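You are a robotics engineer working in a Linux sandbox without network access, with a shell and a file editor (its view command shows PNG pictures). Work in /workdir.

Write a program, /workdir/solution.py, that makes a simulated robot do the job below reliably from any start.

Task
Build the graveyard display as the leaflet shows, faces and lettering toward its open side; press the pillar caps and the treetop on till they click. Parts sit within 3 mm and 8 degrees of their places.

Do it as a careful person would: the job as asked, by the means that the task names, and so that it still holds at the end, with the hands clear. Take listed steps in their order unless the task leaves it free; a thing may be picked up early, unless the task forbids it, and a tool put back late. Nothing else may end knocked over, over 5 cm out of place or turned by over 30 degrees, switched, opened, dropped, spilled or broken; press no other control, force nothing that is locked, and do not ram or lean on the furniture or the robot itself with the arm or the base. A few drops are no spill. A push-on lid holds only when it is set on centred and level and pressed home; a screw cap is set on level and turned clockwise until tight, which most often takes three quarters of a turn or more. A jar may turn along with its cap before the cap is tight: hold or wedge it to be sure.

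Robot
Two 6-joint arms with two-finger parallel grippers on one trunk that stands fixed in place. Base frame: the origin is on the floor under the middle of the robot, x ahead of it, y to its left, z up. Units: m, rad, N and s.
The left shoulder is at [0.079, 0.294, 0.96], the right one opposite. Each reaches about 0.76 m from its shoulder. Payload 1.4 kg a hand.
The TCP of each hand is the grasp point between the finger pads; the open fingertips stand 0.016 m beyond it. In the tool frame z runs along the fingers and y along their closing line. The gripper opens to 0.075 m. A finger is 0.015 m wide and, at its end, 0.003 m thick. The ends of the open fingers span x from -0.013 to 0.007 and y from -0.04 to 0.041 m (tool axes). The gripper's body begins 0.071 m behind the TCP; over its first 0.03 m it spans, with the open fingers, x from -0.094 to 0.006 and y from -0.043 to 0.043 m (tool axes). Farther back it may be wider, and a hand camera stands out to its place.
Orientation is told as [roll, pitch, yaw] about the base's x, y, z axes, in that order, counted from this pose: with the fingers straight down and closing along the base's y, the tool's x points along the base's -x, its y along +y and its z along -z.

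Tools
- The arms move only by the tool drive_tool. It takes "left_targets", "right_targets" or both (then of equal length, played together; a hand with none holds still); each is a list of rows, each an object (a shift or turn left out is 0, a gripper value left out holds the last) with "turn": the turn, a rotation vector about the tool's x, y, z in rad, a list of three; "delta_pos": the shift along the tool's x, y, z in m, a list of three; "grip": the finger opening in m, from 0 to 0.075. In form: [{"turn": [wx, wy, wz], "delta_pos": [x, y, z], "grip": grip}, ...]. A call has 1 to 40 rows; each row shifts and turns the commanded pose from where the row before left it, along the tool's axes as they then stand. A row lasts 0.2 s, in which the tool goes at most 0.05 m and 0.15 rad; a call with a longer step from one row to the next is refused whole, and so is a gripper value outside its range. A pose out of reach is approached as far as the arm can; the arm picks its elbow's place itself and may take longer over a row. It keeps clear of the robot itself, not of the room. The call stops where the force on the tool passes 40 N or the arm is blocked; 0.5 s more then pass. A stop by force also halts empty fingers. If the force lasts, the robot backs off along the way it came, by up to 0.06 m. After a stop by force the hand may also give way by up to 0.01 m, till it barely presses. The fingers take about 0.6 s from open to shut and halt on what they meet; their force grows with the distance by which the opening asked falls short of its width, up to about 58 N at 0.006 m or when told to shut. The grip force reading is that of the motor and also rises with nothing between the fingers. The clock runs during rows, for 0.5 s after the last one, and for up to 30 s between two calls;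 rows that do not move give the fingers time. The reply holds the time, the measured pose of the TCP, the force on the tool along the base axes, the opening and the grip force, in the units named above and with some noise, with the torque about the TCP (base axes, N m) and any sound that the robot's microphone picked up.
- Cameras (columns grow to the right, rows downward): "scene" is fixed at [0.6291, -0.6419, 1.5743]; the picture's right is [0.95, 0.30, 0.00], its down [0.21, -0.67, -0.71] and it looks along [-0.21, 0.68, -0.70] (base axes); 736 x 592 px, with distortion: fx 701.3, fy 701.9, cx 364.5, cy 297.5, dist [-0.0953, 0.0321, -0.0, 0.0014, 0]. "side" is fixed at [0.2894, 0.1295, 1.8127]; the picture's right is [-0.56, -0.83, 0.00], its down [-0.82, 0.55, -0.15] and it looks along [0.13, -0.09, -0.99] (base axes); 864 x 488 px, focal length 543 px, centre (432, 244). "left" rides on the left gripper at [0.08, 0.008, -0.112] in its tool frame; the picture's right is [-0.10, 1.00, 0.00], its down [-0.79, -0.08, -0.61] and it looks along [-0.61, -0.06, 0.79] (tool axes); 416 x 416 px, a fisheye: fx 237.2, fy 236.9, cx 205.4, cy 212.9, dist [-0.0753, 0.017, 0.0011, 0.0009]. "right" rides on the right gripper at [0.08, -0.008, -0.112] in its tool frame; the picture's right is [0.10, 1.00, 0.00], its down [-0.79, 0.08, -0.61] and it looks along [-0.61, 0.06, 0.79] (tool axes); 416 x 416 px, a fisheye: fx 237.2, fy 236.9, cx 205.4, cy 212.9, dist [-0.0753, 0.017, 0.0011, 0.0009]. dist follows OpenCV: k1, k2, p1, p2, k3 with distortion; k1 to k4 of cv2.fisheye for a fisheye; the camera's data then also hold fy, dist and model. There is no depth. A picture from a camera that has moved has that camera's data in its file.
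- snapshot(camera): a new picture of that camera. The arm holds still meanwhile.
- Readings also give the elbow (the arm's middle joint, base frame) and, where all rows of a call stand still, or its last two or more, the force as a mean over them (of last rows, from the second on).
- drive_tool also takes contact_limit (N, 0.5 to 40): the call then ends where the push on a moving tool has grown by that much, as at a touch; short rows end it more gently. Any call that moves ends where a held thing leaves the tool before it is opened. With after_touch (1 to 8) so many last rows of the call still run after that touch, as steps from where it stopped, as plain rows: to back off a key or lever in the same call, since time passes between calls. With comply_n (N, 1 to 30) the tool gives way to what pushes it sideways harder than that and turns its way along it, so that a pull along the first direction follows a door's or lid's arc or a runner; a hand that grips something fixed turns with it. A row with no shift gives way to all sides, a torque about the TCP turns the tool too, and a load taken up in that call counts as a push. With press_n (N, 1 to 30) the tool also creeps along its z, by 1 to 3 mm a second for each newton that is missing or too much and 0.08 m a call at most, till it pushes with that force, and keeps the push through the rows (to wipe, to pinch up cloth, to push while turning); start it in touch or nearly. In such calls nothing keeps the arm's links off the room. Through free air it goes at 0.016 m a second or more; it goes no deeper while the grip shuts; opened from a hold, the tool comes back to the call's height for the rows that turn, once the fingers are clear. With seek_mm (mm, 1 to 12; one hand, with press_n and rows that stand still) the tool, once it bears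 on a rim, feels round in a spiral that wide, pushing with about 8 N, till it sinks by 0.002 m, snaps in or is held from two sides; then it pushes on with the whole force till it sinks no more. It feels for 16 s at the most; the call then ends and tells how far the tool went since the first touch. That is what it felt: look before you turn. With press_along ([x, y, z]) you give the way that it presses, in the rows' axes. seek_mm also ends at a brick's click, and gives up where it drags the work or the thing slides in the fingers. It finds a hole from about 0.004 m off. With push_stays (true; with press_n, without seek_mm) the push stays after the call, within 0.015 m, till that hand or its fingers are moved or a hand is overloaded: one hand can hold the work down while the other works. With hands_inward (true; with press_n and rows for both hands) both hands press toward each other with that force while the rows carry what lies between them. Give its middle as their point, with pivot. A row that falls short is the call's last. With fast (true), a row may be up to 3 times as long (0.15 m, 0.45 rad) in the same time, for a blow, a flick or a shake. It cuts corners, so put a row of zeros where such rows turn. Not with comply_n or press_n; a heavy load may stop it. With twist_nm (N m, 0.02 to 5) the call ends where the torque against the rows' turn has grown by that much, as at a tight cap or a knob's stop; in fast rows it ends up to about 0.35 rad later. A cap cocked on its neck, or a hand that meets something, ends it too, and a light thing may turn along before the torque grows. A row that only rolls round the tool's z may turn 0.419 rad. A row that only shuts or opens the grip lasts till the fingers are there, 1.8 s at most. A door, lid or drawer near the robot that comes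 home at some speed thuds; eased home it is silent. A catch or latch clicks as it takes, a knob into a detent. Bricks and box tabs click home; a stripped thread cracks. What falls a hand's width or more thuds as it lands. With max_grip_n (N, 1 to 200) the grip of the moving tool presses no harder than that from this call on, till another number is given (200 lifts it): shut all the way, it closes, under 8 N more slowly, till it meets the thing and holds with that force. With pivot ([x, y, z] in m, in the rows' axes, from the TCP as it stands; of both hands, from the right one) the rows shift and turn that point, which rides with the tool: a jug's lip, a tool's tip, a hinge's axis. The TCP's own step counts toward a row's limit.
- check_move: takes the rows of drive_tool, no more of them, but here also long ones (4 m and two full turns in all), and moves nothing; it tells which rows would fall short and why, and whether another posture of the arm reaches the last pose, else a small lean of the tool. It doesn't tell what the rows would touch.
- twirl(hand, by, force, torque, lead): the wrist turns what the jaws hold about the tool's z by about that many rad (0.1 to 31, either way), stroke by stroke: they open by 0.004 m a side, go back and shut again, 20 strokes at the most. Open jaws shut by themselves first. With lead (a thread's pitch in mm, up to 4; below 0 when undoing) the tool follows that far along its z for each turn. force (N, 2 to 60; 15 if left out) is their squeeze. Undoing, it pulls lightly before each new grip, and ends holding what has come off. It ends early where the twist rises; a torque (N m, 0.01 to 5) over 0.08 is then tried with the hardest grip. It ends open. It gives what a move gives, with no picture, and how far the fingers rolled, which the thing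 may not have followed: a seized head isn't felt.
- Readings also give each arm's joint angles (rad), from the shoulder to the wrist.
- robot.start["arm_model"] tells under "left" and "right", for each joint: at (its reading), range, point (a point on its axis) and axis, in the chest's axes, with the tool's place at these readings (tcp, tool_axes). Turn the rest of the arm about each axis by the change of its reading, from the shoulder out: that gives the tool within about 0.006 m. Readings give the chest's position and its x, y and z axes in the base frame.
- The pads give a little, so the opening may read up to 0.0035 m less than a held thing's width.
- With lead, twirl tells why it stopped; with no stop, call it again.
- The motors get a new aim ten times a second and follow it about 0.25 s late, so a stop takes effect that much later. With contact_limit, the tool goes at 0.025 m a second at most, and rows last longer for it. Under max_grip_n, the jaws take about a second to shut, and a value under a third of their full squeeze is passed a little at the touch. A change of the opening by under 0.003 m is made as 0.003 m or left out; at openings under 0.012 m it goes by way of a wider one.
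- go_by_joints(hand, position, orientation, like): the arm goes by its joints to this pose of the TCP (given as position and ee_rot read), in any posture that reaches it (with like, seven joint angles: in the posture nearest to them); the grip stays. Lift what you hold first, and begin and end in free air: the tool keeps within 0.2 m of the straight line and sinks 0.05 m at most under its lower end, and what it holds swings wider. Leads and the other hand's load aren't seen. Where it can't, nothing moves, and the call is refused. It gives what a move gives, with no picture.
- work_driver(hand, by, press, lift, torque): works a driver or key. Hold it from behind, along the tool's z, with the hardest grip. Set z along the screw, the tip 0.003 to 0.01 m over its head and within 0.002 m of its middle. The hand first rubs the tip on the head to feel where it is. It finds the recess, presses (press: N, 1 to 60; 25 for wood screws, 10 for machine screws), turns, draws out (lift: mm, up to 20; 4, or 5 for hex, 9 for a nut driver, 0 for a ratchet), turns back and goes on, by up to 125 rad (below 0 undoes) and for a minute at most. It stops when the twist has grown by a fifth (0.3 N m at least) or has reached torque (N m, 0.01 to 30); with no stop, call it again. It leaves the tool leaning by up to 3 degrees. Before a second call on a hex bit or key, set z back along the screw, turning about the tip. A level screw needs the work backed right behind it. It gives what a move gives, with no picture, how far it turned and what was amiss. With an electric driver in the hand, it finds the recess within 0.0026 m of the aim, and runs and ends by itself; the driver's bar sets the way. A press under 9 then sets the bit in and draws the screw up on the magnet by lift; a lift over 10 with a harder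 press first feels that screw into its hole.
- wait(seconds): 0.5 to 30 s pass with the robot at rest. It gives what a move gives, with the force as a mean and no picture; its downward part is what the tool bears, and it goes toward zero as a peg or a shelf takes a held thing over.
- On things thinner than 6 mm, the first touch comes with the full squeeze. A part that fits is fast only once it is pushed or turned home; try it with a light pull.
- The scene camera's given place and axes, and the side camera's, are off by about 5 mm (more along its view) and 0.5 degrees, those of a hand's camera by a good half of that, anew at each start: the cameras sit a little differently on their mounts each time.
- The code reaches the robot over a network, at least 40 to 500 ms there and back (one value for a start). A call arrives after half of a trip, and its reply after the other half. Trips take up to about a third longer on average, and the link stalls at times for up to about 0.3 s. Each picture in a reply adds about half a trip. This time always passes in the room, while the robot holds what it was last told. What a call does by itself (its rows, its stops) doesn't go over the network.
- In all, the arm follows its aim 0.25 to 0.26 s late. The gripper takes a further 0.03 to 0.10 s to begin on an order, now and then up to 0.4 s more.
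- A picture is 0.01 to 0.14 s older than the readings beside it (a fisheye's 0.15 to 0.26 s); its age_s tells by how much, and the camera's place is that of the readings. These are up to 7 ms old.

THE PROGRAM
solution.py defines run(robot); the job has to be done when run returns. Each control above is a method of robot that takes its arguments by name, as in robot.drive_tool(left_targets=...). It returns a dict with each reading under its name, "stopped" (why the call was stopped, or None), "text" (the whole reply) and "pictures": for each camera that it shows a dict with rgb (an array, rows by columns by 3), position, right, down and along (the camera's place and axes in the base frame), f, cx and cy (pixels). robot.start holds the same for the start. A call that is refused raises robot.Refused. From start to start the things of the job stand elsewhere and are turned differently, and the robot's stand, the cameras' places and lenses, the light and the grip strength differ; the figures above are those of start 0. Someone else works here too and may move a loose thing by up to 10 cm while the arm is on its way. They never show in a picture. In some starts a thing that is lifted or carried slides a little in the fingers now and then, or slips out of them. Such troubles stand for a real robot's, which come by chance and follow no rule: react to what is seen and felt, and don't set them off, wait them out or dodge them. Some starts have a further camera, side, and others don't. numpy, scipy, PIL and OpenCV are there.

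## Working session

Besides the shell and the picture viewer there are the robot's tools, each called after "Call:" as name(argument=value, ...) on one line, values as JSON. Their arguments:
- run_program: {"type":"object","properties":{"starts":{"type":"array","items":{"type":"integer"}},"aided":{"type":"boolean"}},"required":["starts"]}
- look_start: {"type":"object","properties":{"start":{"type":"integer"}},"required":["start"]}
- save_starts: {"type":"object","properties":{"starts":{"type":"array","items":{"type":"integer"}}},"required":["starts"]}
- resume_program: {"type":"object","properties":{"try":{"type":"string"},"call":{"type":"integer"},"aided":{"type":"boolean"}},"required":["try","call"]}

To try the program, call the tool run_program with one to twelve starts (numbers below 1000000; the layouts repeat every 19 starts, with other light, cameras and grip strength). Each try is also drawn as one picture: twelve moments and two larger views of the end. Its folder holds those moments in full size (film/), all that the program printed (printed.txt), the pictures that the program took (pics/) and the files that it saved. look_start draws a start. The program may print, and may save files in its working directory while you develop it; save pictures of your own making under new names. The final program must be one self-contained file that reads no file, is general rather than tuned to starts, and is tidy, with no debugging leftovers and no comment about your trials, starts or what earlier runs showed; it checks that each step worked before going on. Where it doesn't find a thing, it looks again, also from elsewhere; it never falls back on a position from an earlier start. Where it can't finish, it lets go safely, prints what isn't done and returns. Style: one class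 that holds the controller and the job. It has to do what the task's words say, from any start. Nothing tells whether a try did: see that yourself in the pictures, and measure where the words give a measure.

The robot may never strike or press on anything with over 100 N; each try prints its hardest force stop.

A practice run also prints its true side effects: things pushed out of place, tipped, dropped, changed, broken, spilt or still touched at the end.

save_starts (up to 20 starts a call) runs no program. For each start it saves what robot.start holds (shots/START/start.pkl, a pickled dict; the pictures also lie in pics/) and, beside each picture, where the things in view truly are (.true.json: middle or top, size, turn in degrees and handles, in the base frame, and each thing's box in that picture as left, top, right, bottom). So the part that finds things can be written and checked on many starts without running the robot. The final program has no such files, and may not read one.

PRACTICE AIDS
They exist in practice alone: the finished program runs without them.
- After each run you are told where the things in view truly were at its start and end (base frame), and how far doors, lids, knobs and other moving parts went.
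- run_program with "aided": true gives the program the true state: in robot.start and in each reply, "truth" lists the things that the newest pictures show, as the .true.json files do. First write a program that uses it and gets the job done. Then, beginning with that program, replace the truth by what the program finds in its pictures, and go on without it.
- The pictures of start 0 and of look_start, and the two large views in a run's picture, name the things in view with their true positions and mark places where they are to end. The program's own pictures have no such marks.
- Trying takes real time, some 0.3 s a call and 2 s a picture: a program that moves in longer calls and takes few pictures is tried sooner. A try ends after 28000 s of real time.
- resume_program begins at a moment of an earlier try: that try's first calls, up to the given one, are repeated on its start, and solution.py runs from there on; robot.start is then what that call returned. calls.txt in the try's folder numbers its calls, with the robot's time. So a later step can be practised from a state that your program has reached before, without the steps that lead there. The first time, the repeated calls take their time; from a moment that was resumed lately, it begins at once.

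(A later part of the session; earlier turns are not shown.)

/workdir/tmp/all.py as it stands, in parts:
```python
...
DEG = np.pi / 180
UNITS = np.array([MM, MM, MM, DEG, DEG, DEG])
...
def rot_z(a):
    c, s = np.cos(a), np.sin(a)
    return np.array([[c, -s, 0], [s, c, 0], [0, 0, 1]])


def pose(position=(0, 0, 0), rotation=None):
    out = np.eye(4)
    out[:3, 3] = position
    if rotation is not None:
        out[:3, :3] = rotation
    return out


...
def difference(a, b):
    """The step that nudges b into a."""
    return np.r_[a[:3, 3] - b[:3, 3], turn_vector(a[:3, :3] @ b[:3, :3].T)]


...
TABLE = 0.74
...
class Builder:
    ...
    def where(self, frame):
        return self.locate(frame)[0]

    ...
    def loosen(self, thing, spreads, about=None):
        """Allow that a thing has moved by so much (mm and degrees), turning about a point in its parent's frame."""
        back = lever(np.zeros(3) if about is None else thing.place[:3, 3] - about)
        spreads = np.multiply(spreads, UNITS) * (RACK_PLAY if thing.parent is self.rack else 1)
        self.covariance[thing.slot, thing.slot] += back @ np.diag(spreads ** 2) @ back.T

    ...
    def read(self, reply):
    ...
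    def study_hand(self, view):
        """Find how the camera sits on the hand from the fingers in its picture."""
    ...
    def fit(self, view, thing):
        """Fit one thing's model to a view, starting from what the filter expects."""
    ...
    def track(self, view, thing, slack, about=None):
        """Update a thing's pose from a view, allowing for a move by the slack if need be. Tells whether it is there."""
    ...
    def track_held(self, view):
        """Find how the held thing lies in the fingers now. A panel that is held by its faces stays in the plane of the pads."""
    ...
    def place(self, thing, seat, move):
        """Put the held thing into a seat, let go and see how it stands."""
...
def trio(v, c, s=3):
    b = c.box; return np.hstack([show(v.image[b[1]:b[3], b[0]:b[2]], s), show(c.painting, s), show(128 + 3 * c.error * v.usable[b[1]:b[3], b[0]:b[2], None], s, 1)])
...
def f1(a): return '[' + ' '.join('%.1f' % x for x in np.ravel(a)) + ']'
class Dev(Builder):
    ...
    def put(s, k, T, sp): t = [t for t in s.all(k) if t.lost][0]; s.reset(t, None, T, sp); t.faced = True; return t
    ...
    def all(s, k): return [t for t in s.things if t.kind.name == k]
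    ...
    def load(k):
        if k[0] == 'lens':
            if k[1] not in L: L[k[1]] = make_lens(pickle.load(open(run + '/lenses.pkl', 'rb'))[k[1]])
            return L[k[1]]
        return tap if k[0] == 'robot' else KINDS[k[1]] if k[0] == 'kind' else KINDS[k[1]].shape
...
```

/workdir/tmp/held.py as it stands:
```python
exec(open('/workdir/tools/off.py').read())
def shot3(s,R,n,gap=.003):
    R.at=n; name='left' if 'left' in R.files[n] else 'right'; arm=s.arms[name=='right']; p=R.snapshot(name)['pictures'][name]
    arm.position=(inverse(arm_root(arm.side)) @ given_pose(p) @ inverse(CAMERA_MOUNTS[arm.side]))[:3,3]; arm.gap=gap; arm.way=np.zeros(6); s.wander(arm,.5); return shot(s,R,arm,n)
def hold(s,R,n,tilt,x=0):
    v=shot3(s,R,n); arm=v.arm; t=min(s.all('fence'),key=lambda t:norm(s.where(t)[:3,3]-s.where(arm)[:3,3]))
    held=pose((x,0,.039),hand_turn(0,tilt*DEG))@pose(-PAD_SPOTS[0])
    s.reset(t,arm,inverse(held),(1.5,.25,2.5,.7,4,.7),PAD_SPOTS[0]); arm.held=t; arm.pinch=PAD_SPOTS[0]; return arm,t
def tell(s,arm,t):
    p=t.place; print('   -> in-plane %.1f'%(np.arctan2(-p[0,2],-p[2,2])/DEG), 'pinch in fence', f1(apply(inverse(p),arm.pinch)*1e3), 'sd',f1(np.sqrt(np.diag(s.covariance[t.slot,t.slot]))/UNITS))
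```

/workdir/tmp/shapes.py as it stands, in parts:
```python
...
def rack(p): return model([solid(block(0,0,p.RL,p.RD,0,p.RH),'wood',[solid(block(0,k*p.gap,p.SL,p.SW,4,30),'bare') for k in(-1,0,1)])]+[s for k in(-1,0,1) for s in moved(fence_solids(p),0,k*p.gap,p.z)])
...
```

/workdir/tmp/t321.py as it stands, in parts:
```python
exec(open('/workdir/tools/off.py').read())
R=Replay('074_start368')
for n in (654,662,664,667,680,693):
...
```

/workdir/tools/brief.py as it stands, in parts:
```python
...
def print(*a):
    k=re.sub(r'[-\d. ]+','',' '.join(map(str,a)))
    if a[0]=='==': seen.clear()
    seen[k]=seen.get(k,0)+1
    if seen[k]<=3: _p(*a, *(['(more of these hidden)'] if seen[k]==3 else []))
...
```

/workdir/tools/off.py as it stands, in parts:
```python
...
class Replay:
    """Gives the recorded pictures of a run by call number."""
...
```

View /workdir/tmp/a.png

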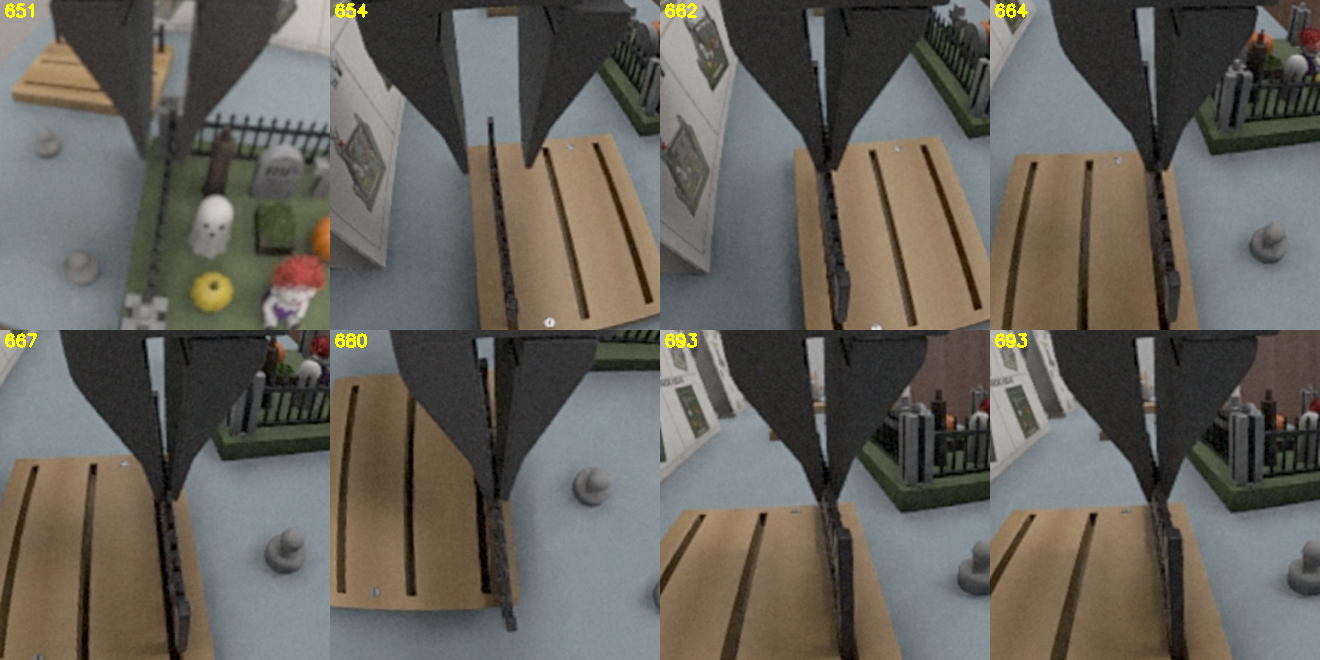

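```bash
cd /workdir; cat tools/dev.py | head -150; cat tmp/t219.py; cat src/f_find.py | head -140
```

```text
# ======================= dev harness
import pickle, os, time, resource
np.set_printoptions(precision=2, suppress=True, linewidth=200)
T0, LIMIT = time.time(), 4500
D6 = np.array([1e3] * 3 + [1 / DEG] * 3)
def extra(r): return [l for l in r['text'].split('\n') if not (l.startswith(('left_', 'right_', 'chest', 't:', 'drive_tool t', 'wait t', 'go_by_joints t', 'stops so far')) or 'joints allow' in l)]
def show(im, s=4, g=0.7):
    im = (255 * (np.clip(im, 0, 255) / 255.) ** g).astype(np.uint8)[::-1, ::-1, ::-1]
    return cv2.resize(im, None, fx=s, fy=s, interpolation=cv2.INTER_CUBIC if s >= 1 else cv2.INTER_AREA)
def trio(v, c, s=3):
    b = c.box; return np.hstack([show(v.image[b[1]:b[3], b[0]:b[2]], s), show(c.painting, s), show(128 + 3 * c.error * v.usable[b[1]:b[3], b[0]:b[2], None], s, 1)])
class Tap:
    def __init__(s, robot): s.r = robot; s.start = robot.start; s.Refused = robot.Refused; s.n = 0; s.truth = robot.start.get('truth'); s.t = 0; s.pic = None
    def __getattr__(s, name):
        f = getattr(s.r, name)
        def g(**k):
            r = f(**k); s.n += 1; s.t = r.get('t', s.t)
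            if r.get('truth'): s.truth = r['truth']
            if name == 'snapshot': s.pic = r['pictures'][k['camera']]
            return r
        return g
NAMES = {'plinth': 'plinth', 'yellow': 'yellow pumpkin', 'orange': 'orange pumpkin', 'mound': 'mound', 'cross': 'cross', 'headstone': 'headstone', 'doll': 'doll', 'ghost': 'ghost', 'trunk': 'trunk', 'pillar': 'pillar', 'fence': 'fence'}
def truths(T):
    T = T['things'] if isinstance(T, dict) else T
    return [([v for k, v in NAMES.items() if k in t['name']][0], pose([*t['centre'][:2], t['centre'][2] - t['size'][2] / 2], rot_z(t['yaw'] * DEG))) for t in T]
MIDS = {'yellow pumpkin': (0, 0, .012), 'orange pumpkin': (0, 0, .0145), 'doll': (0, -.0025, .0225), 'ghost': (0, 0, .0195)}
def f1(a): return '[' + ' '.join('%.1f' % x for x in np.ravel(a)) + ']'
class Dev(Builder):
    pics = True
    def __init__(s, robot): Builder.__init__(s, Tap(robot))
    def follow(s, arm, path, rest=0, free=True, **o):
        a0, c0 = arm.angles.copy(), arm.command.copy(); s.sent = []
        r = Builder.follow(s, arm, path, rest, free, **o)
        with open('moves.pkl', 'ab') as f: pickle.dump(dict(n=s.robot.n, side=arm.side, a0=a0, c0=c0, path=np.array(path), sent=np.array(s.sent), a1=arm.angles.copy(), c1=arm.command.copy(), rest=rest, free=free, lags=arm.lags.copy(), force=arm.force, held=bool(arm.held)), f)
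        s.sent = []
        return r
    def send(s, arm, commands, grip=None, **o): s.sent = getattr(s, 'sent', []) + list(commands); return Builder.send(s, arm, commands, grip, **o)
    def put(s, k, T, sp): t = [t for t in s.all(k) if t.lost][0]; s.reset(t, None, T, sp); t.faced = True; return t
    def from_truth(s):
        for k, T in truths(s.robot.truth):
            T[2, 3] = TABLE + (.004 if k in ('fence', 'cross', 'trunk') else 0)
            if k == 'doll': T = T @ pose((0, .0025, 0))
            s.put(k, T, [2, 2, .1, .06, .06, 1] if k != 'plinth' else [1, 1, .01, .01, .01, .6])
        f = s.all('fence'); P = np.mean([t.place for t in f], 0); P = pose([*P[:2, 3], TABLE], f[0].place[:3, :3] @ rot_z(np.pi * (f[0].place[1, 0] > 0))); s.put('rack', P, [2, 2, .1, .06, .06, 1])
        s.put('stand', P @ pose((.3885, .003, 0)), [2, 2, .1, .06, .06, 1]); s.put('leaflet', P @ pose((.19, .105, 0)), [1] * 6)
    def all(s, k): return [t for t in s.things if t.kind.name == k]
    def say(s, *a): print(s.robot.n, *a)
    def bearing(s, arm, p): d = np.asarray(p)[:2] - arm_root(arm.side)[:2, 3]; return np.arctan2(d[1], d[0])

    def note(s, what, *a):
        if what == 'track':
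            v, t, f = a
            s.say(' ', t.kind.name, f'q{f.misfit:.2f} s{f.surprise:.1f} b{f.backing:.2f}' if f else 'none', s.err(t), *(['held', f1(t.place[:3, 3] * 1e3)] if t is v.arm.held else []))
            if f and s.pics: b = f.copy.box; cv2.imwrite(f'{s.robot.n:03d}_{t.kind.name.split()[0]}.png', trio(v, f.copy, min(3, 300 / max(b[2] - b[0], b[3] - b[1]))))
        elif what == 'reply':
            e = extra(a[0])
            if e or a[0]['stopped']: s.say('  !', a[0]['stopped'], e)
        elif what == 'lag':
            if a[1] > 25: s.say('  lag', f1(a[0] * 1e3), 's%.0f' % a[1])
        elif what == 'opinion': s.say('  opinion', a[0].kind.name, f'q{a[1].misfit:.2f} s{a[1].surprise:.1f} b{a[1].backing:.2f}', f1(a[2]))
        elif what == 'gap': s.say('GAP', a[0].kind.name, f1(s.where(a[0])[:3, 3] * 1e3), f'{a[1]:.0f}/{a[2]:.0f}')
        elif what == 'landed': s.say('  landed', f1(a[0] * D6), f1(a[1].force))
        elif what == 'grip': s.say(f'  grip {a[0].gap*1e3:.1f} of {a[1].width*1e3:.1f}, {a[0].squeeze} N')
        elif what in ('try', 'down', 'hover'): s.say(' ', what, f1(a[0] * 1e3 - [0, 0, a[2].depth * 1e3 * (what != 'down')]), 'aside', f1(a[1][:2] * 1e3), 'F', a[3].force[2])
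        elif what == 'placed':
            d = difference(s.relate(s.plinth, a[0])[0], a[1].place) * D6; d[5] = wrap(d[5], 360 / a[0].kind.turns); s.say('PLACED', a[1].name, f1(d), *a[2:])
        elif what == 'found': s.say('FOUND', a[0].kind.name, f1(s.where(a[0])[:3, 3] * 1e3), 'up', f1(s.where(a[0])[2, :3]), 'yaw %.0f' % (yaw_of(s.where(a[0])) / DEG), f1(a[1]), s.err(a[0]))
        elif what == 'sized':
            t, gs, vs = a; gs = sorted(gs, key=lambda g: g.cost); out = []
            for g in gs:
                if all(norm(g.place[:3, 2] - o.place[:3, 2]) > .5 or t.kind.turns == 1 and norm(g.place[:3, 0] - o.place[:3, 0]) > .9 for o in out): out.append(g)
            s.say('SIZED', t.kind.name, len(vs), 'views', len(gs), 'was %.0f' % (lean_of(s.where(t)) / DEG), ' | '.join('%.0f@%.0f c%.0f%s' % (lean_of(g.place) / DEG, np.arctan2(g.place[1, 2], g.place[0, 2]) / DEG, g.cost, '?' * (g.spreads[2] == 2)) for g in out[:4]))
            T = s.robot.truth; T = T['things'] if isinstance(T, dict) else T or []; c = apply(gs[0].place, t.shape.middle)
            T = sorted([x for x in T if t.kind.name.split()[0] in x['name']], key=lambda x: norm(x['centre'] - c))
            if T: s.say('SIZEDTRUE', t.kind.name, 'tilt', T[0].get('tilt'), 'yaw', T[0]['yaw'], 'mine %.0f' % (yaw_of(gs[0].place) / DEG), f1((c - T[0]['centre']) * 1e3))
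            ims = []
            for v in vs:
                b = Record(shape=t.shape, place=inverse(v.pose) @ gs[0].place); b.prior = (b.place, np.linalg.inv(np.diag((np.array([2, 2, 2, .1, .1, .1]) * UNITS) ** 2))); b.roughness = lambda p: model_spread(t, p)
                u = to_pixels(v.lens, apply(b.place, t.shape.middle)).astype(int); r = int(t.shape.radius * 237 / norm(b.place[:3, 3])) + 6
                box = (max(u[0] - r, 0), max(u[1] - r, 0), min(u[0] + r, 416), min(u[1] + r, 416)); c = match(v, [b] + s.backdrop(v, box, [t]), box, [1, 0, 0])
                ims.append(np.vstack([cv2.resize(show(x, 1), (130, 130), interpolation=cv2.INTER_CUBIC) for x in (v.image[box[1]:box[3], box[0]:box[2]], c.painting)]))
            cv2.imwrite(f'sized_{s.robot.n:04d}_{t.kind.name.split()[0]}.png', np.hstack(ims + [0 * ims[0]] * (3 - len(ims))))
            pickle.dump([(v.arm.name, v.pose, v.image.astype(np.uint8), v.hand.place, v.usable, v.from_rack) for v in vs], open(f'sized_{s.robot.n:04d}.pkl', 'wb'))
        elif what == 'plan':
            t, name, m = a
            s.say(f'PLAN t{s.robot.t:.0f} cpu{time.process_time():.0f}', name + ('' if t.kind.name in name else ':' + t.kind.name), f1(s.where(t)[:2, 3] * 1e3), *([m.arm.name, f'cost {m.cost:.1f} DUMP {f1(m.tool[:3,3]*1e3)}' if not hasattr(m, 'grasp') else f'cost {m.cost:.1f} to {m.seat.name if m.seat else f1((m.tool@inverse(m.held))[:2,3]*1e3)} tilts {180-lean_of(s.where(t) @ m.grasp)/DEG:.0f} {180-lean_of(m.tool)/DEG:.0f} w{m.width*1e3:.0f} z{apply(m.held,m.spot)[2]*1e3:.0f} lean {m.leaning}'] if m else ['NONE']))
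        elif what == 'keep':
            s.keep(a[0])
            if time.time() - T0 > LIMIT: raise KeyboardInterrupt
        elif what == 'trouble': s.say('TROUBLE', a[0] if type(a[0]) is RuntimeError else 'BUG ' + __import__('traceback').format_exc(-4))
        else: s.say(what.upper() if what in ('trouble', 'drag', 'faced', 'audit') else '  ' + what, *[f1(x) if isinstance(x, np.ndarray) else '%.2f' % x if isinstance(x, float) else x for x in a])
    def err(s, t):
        T = s.robot.truth; T = T['things'] if isinstance(T, dict) else T or []
        C = [np.array(x['centre']) for x in T if t.kind.name.split()[0] in x['name']]; P = [np.array(x['centre']) for x in T if 'plinth' in x['name']]
        if P: s.true_plinth = P[0]
        if not C or not hasattr(s, 'true_plinth') or t is s.plinth: return ''
        c = apply(s.where(t), MIDS.get(t.kind.name, t.shape.middle)) - apply(s.where(s.plinth), [0, 0, .0135]) + s.true_plinth + [0, 0, .0005]
        return 'err' + f1((c - min(C, key=lambda x: norm(x - c))) * 1e3)
    def keep(s, tag):
        shared = {id(s.robot): ('robot', 0), **{id(k): ('kind', n) for n, k in KINDS.items()}, **{id(k.shape): ('shape', n) for n, k in KINDS.items()}, **{id(a.lens): ('lens', a.name) for a in s.arms}}
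        with open(f'state_{s.robot.n:04d}.pkl', 'wb') as f:
            P = pickle.Pickler(f); P.persistent_id = lambda o: shared.get(id(o)); P.dump((s.robot.n, s.__dict__))
def restored(cls, robot, path):
    s = cls.__new__(cls); U = pickle.Unpickler(open(path, 'rb')); run = os.path.dirname(path); tap = Tap(robot); L = {}
    def load(k):
        if k[0] == 'lens':
            if k[1] not in L: L[k[1]] = make_lens(pickle.load(open(run + '/lenses.pkl', 'rb'))[k[1]])
            return L[k[1]]
        return tap if k[0] == 'robot' else KINDS[k[1]] if k[0] == 'kind' else KINDS[k[1]].shape
    U.persistent_load = load; tap.n, d = U.load(); s.doubtful = False; s.balks = []; s.__dict__.update(d)
    for t in s.things: t.sized = getattr(t, 'sized', True)
    for a in s.arms:
        if not hasattr(a, 'aim'): a.lags, a.doubt, a.surprise = LAG_MEANS.copy(), np.diag(np.r_[np.zeros(6), LAG_SPREADS] ** 2), 0; s.rebase(a, a.command, 4)
    if robot.start.get('t'): __import__('shutil').copy(run + '/lenses.pkl', 'lenses.pkl')
    return s
def begin(robot):
    pickle.dump({c: robot.start['pictures'][c] for c in ('left', 'right')}, open('lenses.pkl', 'wb')); return Dev(robot)
exec(open('/workdir/tmp/held.py').read())
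import re
ims=[]
for run in sys.argv[1:]:
    s=load(run); R=Replay(run); s.pics=False; s.say=lambda *a:None; L=open(f'/workdir/runs/{run}/printed.txt').read().split('\n'); seqs=[]
    for l in L:
        m=re.match(r'(\d+) TRIAL .* (\d+) tilt (\d+)',l)
        if m: seqs.append([int(m[3]),[]])
        m=re.match(r'(\d+)\s+fence.* held',l)
        if m and seqs and int(m[1]) in R.files and int(m[1]) not in seqs[-1][1]: seqs[-1][1].append(int(m[1]))
    for tilt,ns in seqs:
        if not ns: continue
        arm,t=hold(s,R,ns[0],tilt); out=[]
        for n in ns[:4]:
            v=shot3(s,R,n)
            try: s.track_held(v)
            except RuntimeError as e: out.append('FAIL'); continue
            p=t.place; out.append('%d: %5.1f %s'%(n,np.arctan2(-p[0,2],-p[2,2])/DEG,f1(apply(inverse(p),arm.pinch)[::2]*1e3)))
            if n==ns[min(2,len(ns)-1)]:
                f=s.fit(v,t); b=f.copy.box; k=2.2; ims.append(np.hstack([show(v.image[b[1]:b[3],b[0]:b[2]],k,.55),show(f.copy.painting,k,.55)])[-330:])
        print(tilt,' | '.join(out)); arm.held=None; s.lose(t); t.parent=None
H=max(i.shape[0] for i in ims); ims=[np.pad(i,((0,H-i.shape[0]),(0,4),(0,0))) for i in ims]; rows=[np.hstack(ims[k:k+8]) for k in range(0,len(ims),8)]; W=max(r.shape[1] for r in rows)
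cv2.imwrite('/workdir/tmp/a.png',np.vstack([np.pad(r,((0,4),(0,W-r.shape[1]),(0,0))) for r in rows]))
    # ------------------------------------------------------------ finding things

    def survey(self):
        """Find the bench and everything on it, and learn the arms' flaws on the way."""
        for arm in self.arms:
            self.park(arm)
        views, need = [], None
        for arm in self.arms:
            views.append(self.overview(arm))
            self.find_leaflet(views)
            cells = self.ground(0.02)
            need = np.ones(len(cells))[:, None] * np.ones(len(SIDES)) if need is None else need
            views += islice(self.views_of(cells, need, [arm]), 7)
            self.find_leaflet(views)
            self.park(arm)
        for latest in (views, views[len(views) // 2:]):
            for thing, share in self.discover(latest, False):
                if thing.parent is None and share < 0.6:
                    self.lose(thing)
        if any(thing.lost for thing in self.parts):
            self.discover(views, True)
        self.find_leaflet(views)
        self.surveyed = True

    def overview(self, arm):
        """A view from high up in which the plinth and the bench are recognised."""
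        for number, (bearing, tilt) in enumerate(((-40, 25), (-25, 35), (-55, 25), (-35, 10))):
            place = arm_root(arm.side)[:3, 3] + rot_z(arm.side * bearing * DEG) @ (0.32, 0, 0.02)
            self.travel(arm, pose(place, hand_turn(arm.side * (bearing + 15) * DEG, tilt * DEG)), WIDE, 3)
            view = self.snapshot(arm)
            if number == 0:
                self.study_hand(view)
            if self.watch_plinth(view) and (not self.rack.lost or self.find_bench(view)):
                return self.observe(view, False)
        raise RuntimeError("the plinth and the bench are not in sight")

    def overlooks_plinth(self, view):
        """Whether a view should show enough of the plinth to track it."""
        expect(view, self.scene(view, self.parts + [self.plinth]))
        return self.in_sight(view, self.plinth) > 1500 and view.pose[2, 3] > TABLE + LOW_VIEW

    def watch_plinth(self, view):
        """Track the plinth in a view or, if that is from high enough, look for it anew. Tells whether the view shows it."""
        if not self.plinth.lost:
            if not self.overlooks_plinth(view):
                return False
            self.loosen(self.plinth, (0.1, 0.1, 0, 0, 0, 0.05))
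            if self.track(view, self.plinth, (5, 5, 0, 0, 0, 3)):
                return True
        if view.pose[2, 3] < TABLE + HIGH_VIEW:
            return False
        dots, heading, self.plinth.lost = self.plinth.kind.dots, yaw_of(self.where(self.plinth)), True
        expect(view, self.scene(view, self.parts))
        grid = np.array([pose((x, y, TABLE)) for x in np.arange(0.24, 0.84, 0.03) for y in np.arange(-0.45, 0.5, 0.03)])
        starts = best_of([view], dots, grid, 1) @ FACE_SPINS[:18:6]
        place = best_of([view], dots, climb([view], dots, starts, sliding(25, 15), self.chance, 30), 1)
        starts = place @ FACE_SPINS[::18]
        if self.surveyed and self.plinth.searches < 3:
            starts = starts[[abs(wrap(yaw_of(start) - heading, 2 * np.pi)) <= np.pi / 4 for start in starts]]
        place = best_of([view], dots, climb([view], dots, starts, tumbling(4, 2), self.chance, 40), 1)[0]
        gain, covered, _ = support([view], dots, place[None])[:, 0]
        if gain < 0.35 * covered or covered < 2500:
            return False
        self.reset(self.plinth, None, pose((*place[:2, 3], TABLE), rot_z(yaw_of(place))), (25, 25, 0, 0, 0, 4))
        self.plinth.lost = not self.track(view, self.plinth, (5, 5, 0, 0, 0, 3))
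        self.plinth.searches *= self.plinth.lost
        return not self.plinth.lost

    def find_bench(self, view):
        """Find the table with its rack and stand, on which the plinth lies."""
        expect(view, self.scene(view))
        view.explained[:] = 0.5
        middle = self.where(self.plinth)[:3, 3]
        grid = np.array([pose(middle, rot_z(yaw * DEG)) @ pose((-x, -y, 0)) for yaw in range(-170, 0, 10)
                         for x in np.arange(0, 0.45, 0.03) for y in np.arange(-0.16, 0.06, 0.03)])
        places = climb([view], LANDMARKS, best_of([view], LANDMARKS, grid, 6), sliding(15, 4), self.chance, 24)
        place = best_of([view], LANDMARKS, places, 1)
        gain, covered, _ = support([view], LANDMARKS, place)[:, 0]
        self.note("bench", place[0, :3, 3] * 1e3, yaw_of(place[0]) / DEG, gain, covered)
        if gain < 0.1 * covered:
            return False
        self.reset(self.rack, None, place[0], (5, 5, 0, 0, 0, 1.5))
        self.reset(self.stand, None, place[0] @ STAND_ON_BENCH, (6, 6, 0, 0, 0, 2))
        return True

    def find_leaflet(self, views):
        self.recall(views, [self.leaflet])
        starts = self.where(self.rack) @ np.array([pose((x, 0.095, 0)) for x in (0.14, 0.22)])
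        places = climb(views, LEAFLET_FOOT, starts, sliding(20, 2), self.chance, 20, 10)
        self.reset(self.leaflet, None, best_of(views, LEAFLET_FOOT, places, 1)[0], (3, 3, 0, 0, 0, 1))

    def recall(self, views, without=()):
        """Bring earlier views up to date with what is known now."""
        for view in views:
            view.pose = self.where(self.rack) @ view.from_rack
            expect(view, self.scene(view, without))

    def observe(self, view, with_plinth=True):
        """Learn from a view what it tells of the known things."""
        if with_plinth:
            self.watch_plinth(view)
        for holder in (self.rack, self.stand):
            if not self.surveyed:
                self.adopt([view], self.seat_guesses([slot for slot in SLOTS if getattr(self, slot.base) is holder]))
            expect(view, self.scene(view, self.parts + [holder]))
            if self.in_sight(view, holder) > 1000:
                self.track(view, holder, (0, 0, 0, 0, 0, 0))
        self.notice_gaps(view)
        view.from_rack = self.relate(self.rack, view.arm.camera)[0]
        return view

    def ground(self, spacing):
        """A grid of points just above the table, the plinth, the rack and the stand."""
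        grid = np.stack(np.meshgrid(np.arange(-0.122, 0.56, spacing), np.arange(-0.245, 0.245, spacing), [0], indexing="ij"), -1)
        return self.grounded(apply(self.where(self.rack), grid.reshape(-1, 3))) + Z * GROUND_RISE

    def grounded(self, points):
        """The points of the table, the plinth, the rack or the stand that lie under these."""
        points = points * [1, 1, 0] + Z * TABLE
        for holder in (self.plinth, self.rack, self.stand):
            body, local = holder.shape.solids[0].corners, apply(inverse(self.where(holder)), points)
            points[np.all(np.abs(local[:, :2]) < body.max(0)[:2], 1) & (not holder.lost), 2] = TABLE + body[:, 2].max()
        return points

    def views_of(self, points, need, arms, near=0.22):
        """Yield views, each from where a camera sees most of the points from the sides that are still needed."""
        while True:
            options = [self.vantage(arm, points, need, near) for arm in arms]
            best = max(options, key=lambda option: option.worth * (5 if option.arm.held else 1 if option.arm.parked else 1.3))
            if best.worth <= 0:
                return
            arm = best.arm
            need *= (1 - 0.85 * best.sights) * (1 - 0.4 * best.sights.max(1, keepdims=True))
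            self.park(self.other(arm))
            self.travel(arm, best.tool, None if arm.held else WIDE, 3)
            yield self.observe(self.snapshot(arm))

    def vantage(self, arm, points, need, near):
        """The best of many random poses for an arm's camera."""
        count, chance = 1500, self.chance
```

```bash
cd /workdir; cat > tmp/t300.py <<'E'
exec(open('/workdir/tmp/held.py').read())
import pickle
st=pickle.load(open('shots/368/start.pkl','rb'))
R=Replay('074_start368'); R.start=st
class Rb:
    start=st
    Refused=Exception
s=Dev(Rb()); s.pics=False
v=shot3(s,R,6,.075); s.study_hand(v)
s.put('rack',pose((.489,.143,TABLE),rot_z(-45*DEG)),[8,8,1,.1,.1,3]); s.put('stand', s.rack.place @ pose((.3885, .003, 0)), [2, 2, .1, .06, .06, 1])
v=shot3(s,R,654,.02); print(s.track(v,s.rack,(8,8,3,1,1,3)))
t=s.all('fence')[0]; t.lost=False; t.place=pose((.45,.15,.8))
for tilt in (12,):
    arm,t=hold(s,R,662,tilt)
    for n in (662,664,667,680,693):
        v=shot3(s,R,n); s.track(v,s.rack,np.zeros(6))
        try: s.track_held(v)
        except RuntimeError as e: print('FAIL',e)
        tell(s,arm,t)
E
python tmp/t300.py
```

```text
654   rack q0.17 s0.8 b0.85 
True
662   rack q0.16 s1.6 b0.83 
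662   swing 0 0 0.00
662   fence q0.28 s0.8 b1.00  held [7.6 0.0 48.6]
   -> in-plane 11.1 pinch in fence [-0.2 0.0 39.3] sd [1.6 0.3 1.9 0.3 2.2 0.2]
664   rack q0.14 s1.5 b0.66 
664   swing 0 0 0.00
664   fence q0.28 s2.1 b1.00  held [6.9 0.2 49.1]
   -> in-plane 10.3 pinch in fence [-0.4 0.0 39.3] sd [1.4 0.3 1.9 0.2 2.0 0.2]
667   rack q0.18 s4.0 b0.57 
667   swing 0 0 0.00
667   fence q0.86 s6.3 b1.00  held [6.1 0.0 49.2]
667   fence q0.84 s2.5 b1.00  held [6.1 0.0 49.2]
   -> in-plane -11.2 pinch in fence [3.1 -2.6 2.4] sd [1.7 0.4 5.1 0.3 4.7 0.4]
680   rack q0.13 s1.7 b0.41 
680   swing 32 32 645.05
680   fence q0.48 s4.0 b1.00  held [4.1 2.8 18.4]
   -> in-plane 23.9 pinch in fence [-0.1 -1.6 14.3] sd [2.7 0.3 2.8 0.3 3.4 0.3]
693   rack q0.23 s3.4 b0.63 
693   swing -4 -4 288.02
693   fence q0.80 s3.5 b1.00  held [3.6 2.4 22.5]
   -> in-plane -0.8 pinch in fence [-6.3 -2.2 0.5] sd [1.5 0.3 4.0 0.2 3.7 0.3]
```

```bash
cd /workdir; cat src/c_vision.py | sed -n 95,289p
```

```text
    for body in bodies:
        shape, place = body.shape, body.place
        if pixel_box(lens, apply(place, shape.frame), 3, box):
            for part in shape.solids:
                own = pixel_box(lens, apply(place, part.outline), 1.5, box)
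                if not own:
                    continue
                enter, leave = pierce(part, place, lens.rays[:, samples, own[1]:own[3], own[0]:own[2]])
                face = (enter & 255) + (first + part.first)
                for hole in part.holes:
                    cut = pixel_box(lens, apply(place, hole.outline), 1.5, own)
                    if cut:
                        start, end = pierce(hole, place, lens.rays[:, samples, cut[1]:cut[3], cut[0]:cut[2]])
                        area = np.s_[:, cut[1] - own[1]:cut[3] - own[1], cut[0] - own[0]:cut[2] - own[0]]
                        through = (start >= enter[area]) & (end < enter[area])
                        np.copyto(enter[area], end, where=through)
                        np.copyto(face[area], (end & 255) + (first + hole.first), where=through)
                area = np.s_[:, own[1] - box[1]:own[3] - box[1], own[0] - box[0]:own[2] - box[0]]
                seen = (enter > leave) & (enter > nearest[area])
                np.copyto(nearest[area], enter, where=seen)
                np.copyto(faces[area], face, where=seen)
        first += len(shape.normals)
    return nearest.view(np.float32), faces


def blurred(image, sigma):
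    return cv2.GaussianBlur(image, (0, 0), sigma, borderType=cv2.BORDER_REPLICATE)


def as_filmed(image, sigma):
    """The image as a camera with this blur gives it; cameras blur hue more than brightness."""
    hue = blurred(image, np.hypot(sigma, HUE_BLUR))
    return hue + (blurred(image @ LUMA, sigma) - hue @ LUMA)[..., None]


def smoothed(image, sigma):
    size = 2 * int(1.2 * sigma) + 1
    for _ in range(2):
        image = cv2.blur(image, (size, size), borderType=cv2.BORDER_REPLICATE)
    return image


def make_palette(bodies, view):
    """Starting colours of all faces: paint, lit from above, in the camera's cast."""
    up = view.pose[2, :3]
    owner = np.concatenate([[0]] + [np.full(len(b.shape.normals), i + 1) for i, b in enumerate(bodies)])
    paint = np.concatenate([[0]] + [b.shape.paints for b in bodies])
    rise = np.concatenate([[1.0]] + [b.shape.normals @ (b.place[:3, :3].T @ up) for b in bodies])
    return Record(owner=owner, group=owner * len(PAINTS) + paint, count=len(bodies) + 1,
                  base=(paint_colours(view.table)[paint] * (0.76 + 0.24 * rise[:, None])).astype(np.float32),
                  shade=np.zeros(len(owner)), tint=np.zeros(((len(bodies) + 1) * len(PAINTS), 3)), light=None)


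def imitate(image, usable, faces, palette, sigma, reach, rounds, freedom=1.0):
    """Paint the drawn faces so that they look like the image. Returns the painting and pixel weights.

    Faces get their own brightness, paints their own tint, every body a smooth field of light, and
    the background a smooth field of colour."""
    count, (height, width) = palette.count, faces.shape[1:]
    owners = palette.owner[faces]
    present = np.flatnonzero(np.bincount(owners.ravel(), minlength=count))
    cover = {k: (owners == k).mean(0, dtype=np.float32) for k in present}
    spread = {k: blurred(cover[k], sigma) for k in present}
    lookup = owners * (height * width) + np.arange(height * width).reshape(height, width)
    scale = 3.0 + 0.05 * blurred(image, 2.0).sum(-1) / 3
    fresh = palette.light is None
    if fresh:
        palette.light = np.ones((count, height, width), np.float32)
        pure = (spread[0] ** 6 if 0 in spread else 0) * usable + np.float32(1e-6)
        wide = smoothed(image * pure[..., None], 3 * reach) / smoothed(pure, 3 * reach)[..., None]
        palette.ground = ((smoothed(image * pure[..., None], reach) + 0.02 * wide)
                          / (smoothed(pure, reach) + 0.02)[..., None])
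    for step in range(rounds + 1):
        colours = palette.base * np.exp(palette.shade[:, None] + palette.tint[palette.group]).astype(np.float32)
        colours[0] = 0
        light = palette.light.ravel()[lookup]
        painting = (colours.take(faces, 0) * light[..., None]).mean(0)
        if 0 in cover:
            painting += cover[0][..., None] * palette.ground
        painting = as_filmed(painting, sigma)
        error = image - painting
        stressed = cv2.transform(error, STRESS_HUE)
        misfit = np.einsum("ijk,ijk->ij", stressed, stressed) / (3 * scale * scale)
        weight = usable / (1 + misfit / (40.0 if fresh and step < 2 else 6.0))
        if step == rounds:
            return Record(painting=painting, error=stressed, weight=weight / (scale * scale), misfit=misfit,
                          spread=spread)
        bright = painting.sum(-1) + 12
        ratio = np.clip(error.sum(-1) / bright, -0.7, 1.0)
        if 0 in cover:
            share = weight * spread[0] ** 2
            palette.ground += (smoothed(error * share[..., None], reach)
                               / (smoothed(share, reach) + 0.02)[..., None])
        for k in present[present > 0]:
            share = weight * spread[k] ** 2
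            if fresh and step == 0:
                change = np.sum(share * ratio * bright) / (np.sum(share * bright) + 1)
            else:
                change = 0.6 * smoothed(share * ratio, reach) / (smoothed(share, reach) + 0.05)
            palette.light[k] *= 1 + change
        if fresh and step == 0:
            continue
        seen, group = faces[0].ravel(), palette.group[faces[0]].ravel()
        share = (weight * bright / bright.mean()).ravel()
        stiff = 3.0 / freedom
        palette.shade += 0.6 * ((np.bincount(seen, share * ratio.ravel(), len(colours)) - stiff * palette.shade)
                                / (np.bincount(seen, share, len(colours)) + stiff))
        hue = ((error - ratio[..., None] * painting) * (3 / bright[..., None])).reshape(-1, 3)
        total = np.bincount(group, share, len(palette.tint))
        stiff = (5.0 + 0.15 * total) / freedom
        for c in range(3):
            palette.tint[:, c] += ((np.bincount(group, share * hue[:, c], len(total)) - stiff * palette.tint[:, c])
                                   / (total + stiff))


def pose_equations(lens, box, nearness, faces, palette, copy, index, origin):
    """Normal equations for the nudge of one body that makes the painting more like the image."""
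    kernel = np.ones((5, 5), np.uint8)
    own = palette.owner[faces] == index + 1
    mine = cv2.dilate(np.where(own, nearness, 0).max(0), kernel)
    others = cv2.dilate(np.where(own, 0, nearness).max(0), kernel)
    painting = cv2.transform(copy.painting, STRESS_HUE)
    slope_u = cv2.Sobel(painting, cv2.CV_32F, 1, 0, ksize=1, scale=0.5, borderType=cv2.BORDER_REPLICATE)
    slope_v = cv2.Sobel(painting, cv2.CV_32F, 0, 1, ksize=1, scale=0.5, borderType=cv2.BORDER_REPLICATE)
    sharp = np.einsum("ijk,ijk->ij", slope_u, slope_u) + np.einsum("ijk,ijk->ij", slope_v, slope_v)
    rows, columns = np.nonzero((mine > 0) & (mine >= others) & (sharp * copy.weight > 0.05))
    at = (rows + box[1], columns + box[0])
    near = mine[rows, columns, None]
    arm = lens.centre_rays[at] / near - origin
    pull = -(slope_u[rows, columns, :, None] * lens.du[at][:, None]
             + slope_v[rows, columns, :, None] * lens.dv[at][:, None]) * near[..., None]
    jacobian = np.concatenate([pull, np.cross(arm[:, None], pull)], -1).reshape(-1, 6)
    weighted = jacobian * np.repeat(copy.weight[rows, columns], 3)[:, None]
    return weighted.T @ jacobian, weighted.T @ copy.error[rows, columns].ravel()


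def match(view, bodies, box, levels):
    """Nudge the bodies that have a prior (mean pose and information) until their drawing fits the view.

    levels lists the extra blur of each round, in pixels. Each such body gets its evidence."""
    lens = view.lens
    area = np.s_[box[1]:box[3], box[0]:box[2]]
    sharp = view.image[area]
    usable = view.usable[area].astype(np.float32)
    palette = make_palette(bodies, view)
    for extra in levels:
        image = blurred(sharp, extra) if extra else sharp
        nearness, faces = draw(lens, bodies, box, fine=extra < 1.2)
        copy = imitate(image, usable, faces, palette, np.hypot(lens.blur, extra), 3.0 + 3 * extra,
                       3 if palette.light is None else 1, freedom=1 / (1 + extra * extra))
        for index, body in enumerate(bodies):
            if body.prior is None:
                continue
            normal, pull = pose_equations(lens, box, nearness, faces, palette, copy, index, body.place[:3, 3])
            trust = 0.05 / (1 + extra)
            keep = np.linalg.inv(np.eye(6) + 0.7 * trust * normal @ body.roughness(body.place))
            information = 0.35 * trust * (keep @ normal + normal @ keep.T)
            body.evidence = Record(place=body.place, information=information, pull=trust * keep @ pull)
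            mean, firmness = body.prior
            step = np.linalg.solve(information + firmness, body.evidence.pull + firmness @ difference(mean, body.place))
            limit = (1.5 + 1.5 * extra) * norm(body.place[:3, 3]) / lens.fx
            moved = norm(np.cross(step[:3], body.place[:3, 3])) / norm(body.place[:3, 3])
            body.place = nudged(body.place, step * min(1.0, limit / (moved + 0.5 * body.shape.radius * norm(step[3:]) + 1e-9)))
    copy.faces, copy.palette, copy.box = faces, palette, box
    return copy


def model_spread(thing, place):
    """Covariance of the error that a thing's imperfect model leaves in its fitted pose."""
    middle = apply(place, thing.shape.middle)
    rough, radius = thing.kind.rough, thing.shape.radius
    spread = np.diag([(0.8 * rough) ** 2] * 3 + [(2 * rough / radius) ** 2] * 3)
    spread[:3, :3] += np.outer(middle, middle) * (3 * rough / radius) ** 2
    if thing.kind.turns == ROUND:
        spread[3:, 3:] += np.outer(place[:3, 2], place[:3, 2]) * 100
    if thing.kind.name == "fence":
        near_post = min(apply(place, [(-0.06, 0, 0.022), (0.06, 0, 0.022)]), key=norm)
        edge_on = np.exp(-(place[:3, 1] @ middle / norm(middle) / 0.3) ** 2)
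        swing = lever(middle - near_post)[:, 3:] @ place[:3, 1] * 0.3 * edge_on
        spread += np.outer(swing, swing)
    back = lever(place[:3, 3] - middle)
    return back @ spread @ back.T


def about_middle(shape, place, spreads):
    """Covariance of a shape's pose if it may shift by so many mm and turn about its middle by so many degrees."""
    back = lever(-place[:3, :3] @ shape.middle)
    return back @ np.diag((spreads * UNITS) ** 2) @ back.T


def sighting(origin, frame, place, information, pull=np.zeros(6)):
    """Evidence on a frame's pose as seen from origin, taken at a pose near the true one."""
    return Record(origin=origin, frame=frame, place=place, information=information, pull=pull)
```

```bash
cd /workdir; cat > tmp/t301.py <<'E'
exec(open('/workdir/tmp/t300.py').read().split('for tilt in')[0])
arm,t=hold(s,R,662,12); ims=[]
for n in (662,664,667):
    v=shot3(s,R,n); s.track(v,s.rack,np.zeros(6)); v.pose=s.where(arm.camera)
    s.loosen(t,(0.15, 0.03, 0.15, 0.1, 0.3, 0.1), arm.pinch)
    f=s.fit(v,t); ims.append(trio(v,f.copy,3)); print(n,f.misfit,f.surprise, f1(difference(arm.camera.place@f.place,t.place)/UNITS))
    if n<667: s.track_held(v)
H=max(i.shape[0] for i in ims); cv2.imwrite('tmp/a.png',np.hstack([np.pad(i,((0,H-i.shape[0]),(0,6),(0,0))) for i in ims]))
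E
python tmp/t301.py
```

```text
654   rack q0.17 s0.8 b0.85 
True
662   rack q0.16 s1.6 b0.83 
662 0.2763514220714569 0.7817677198663532 [-0.2 0.3 0.2 -0.4 -0.4 0.4]
662   swing 0 0 0.00
662   fence q0.28 s0.8 b1.00  held [7.6 0.0 48.6]
664   rack q0.14 s1.5 b0.66 
664 0.2844449579715729 2.1714586197632144 [-1.3 -0.4 0.4 0.5 -1.2 -0.2]
664   swing 0 0 0.00
664   fence q0.28 s2.2 b1.00  held [6.9 0.2 49.1]
667   rack q0.18 s4.0 b0.57 
667 0.40679195523262024 6.189161908429218 [-0.3 1.3 -0.9 -1.5 -0.2 0.0]
```

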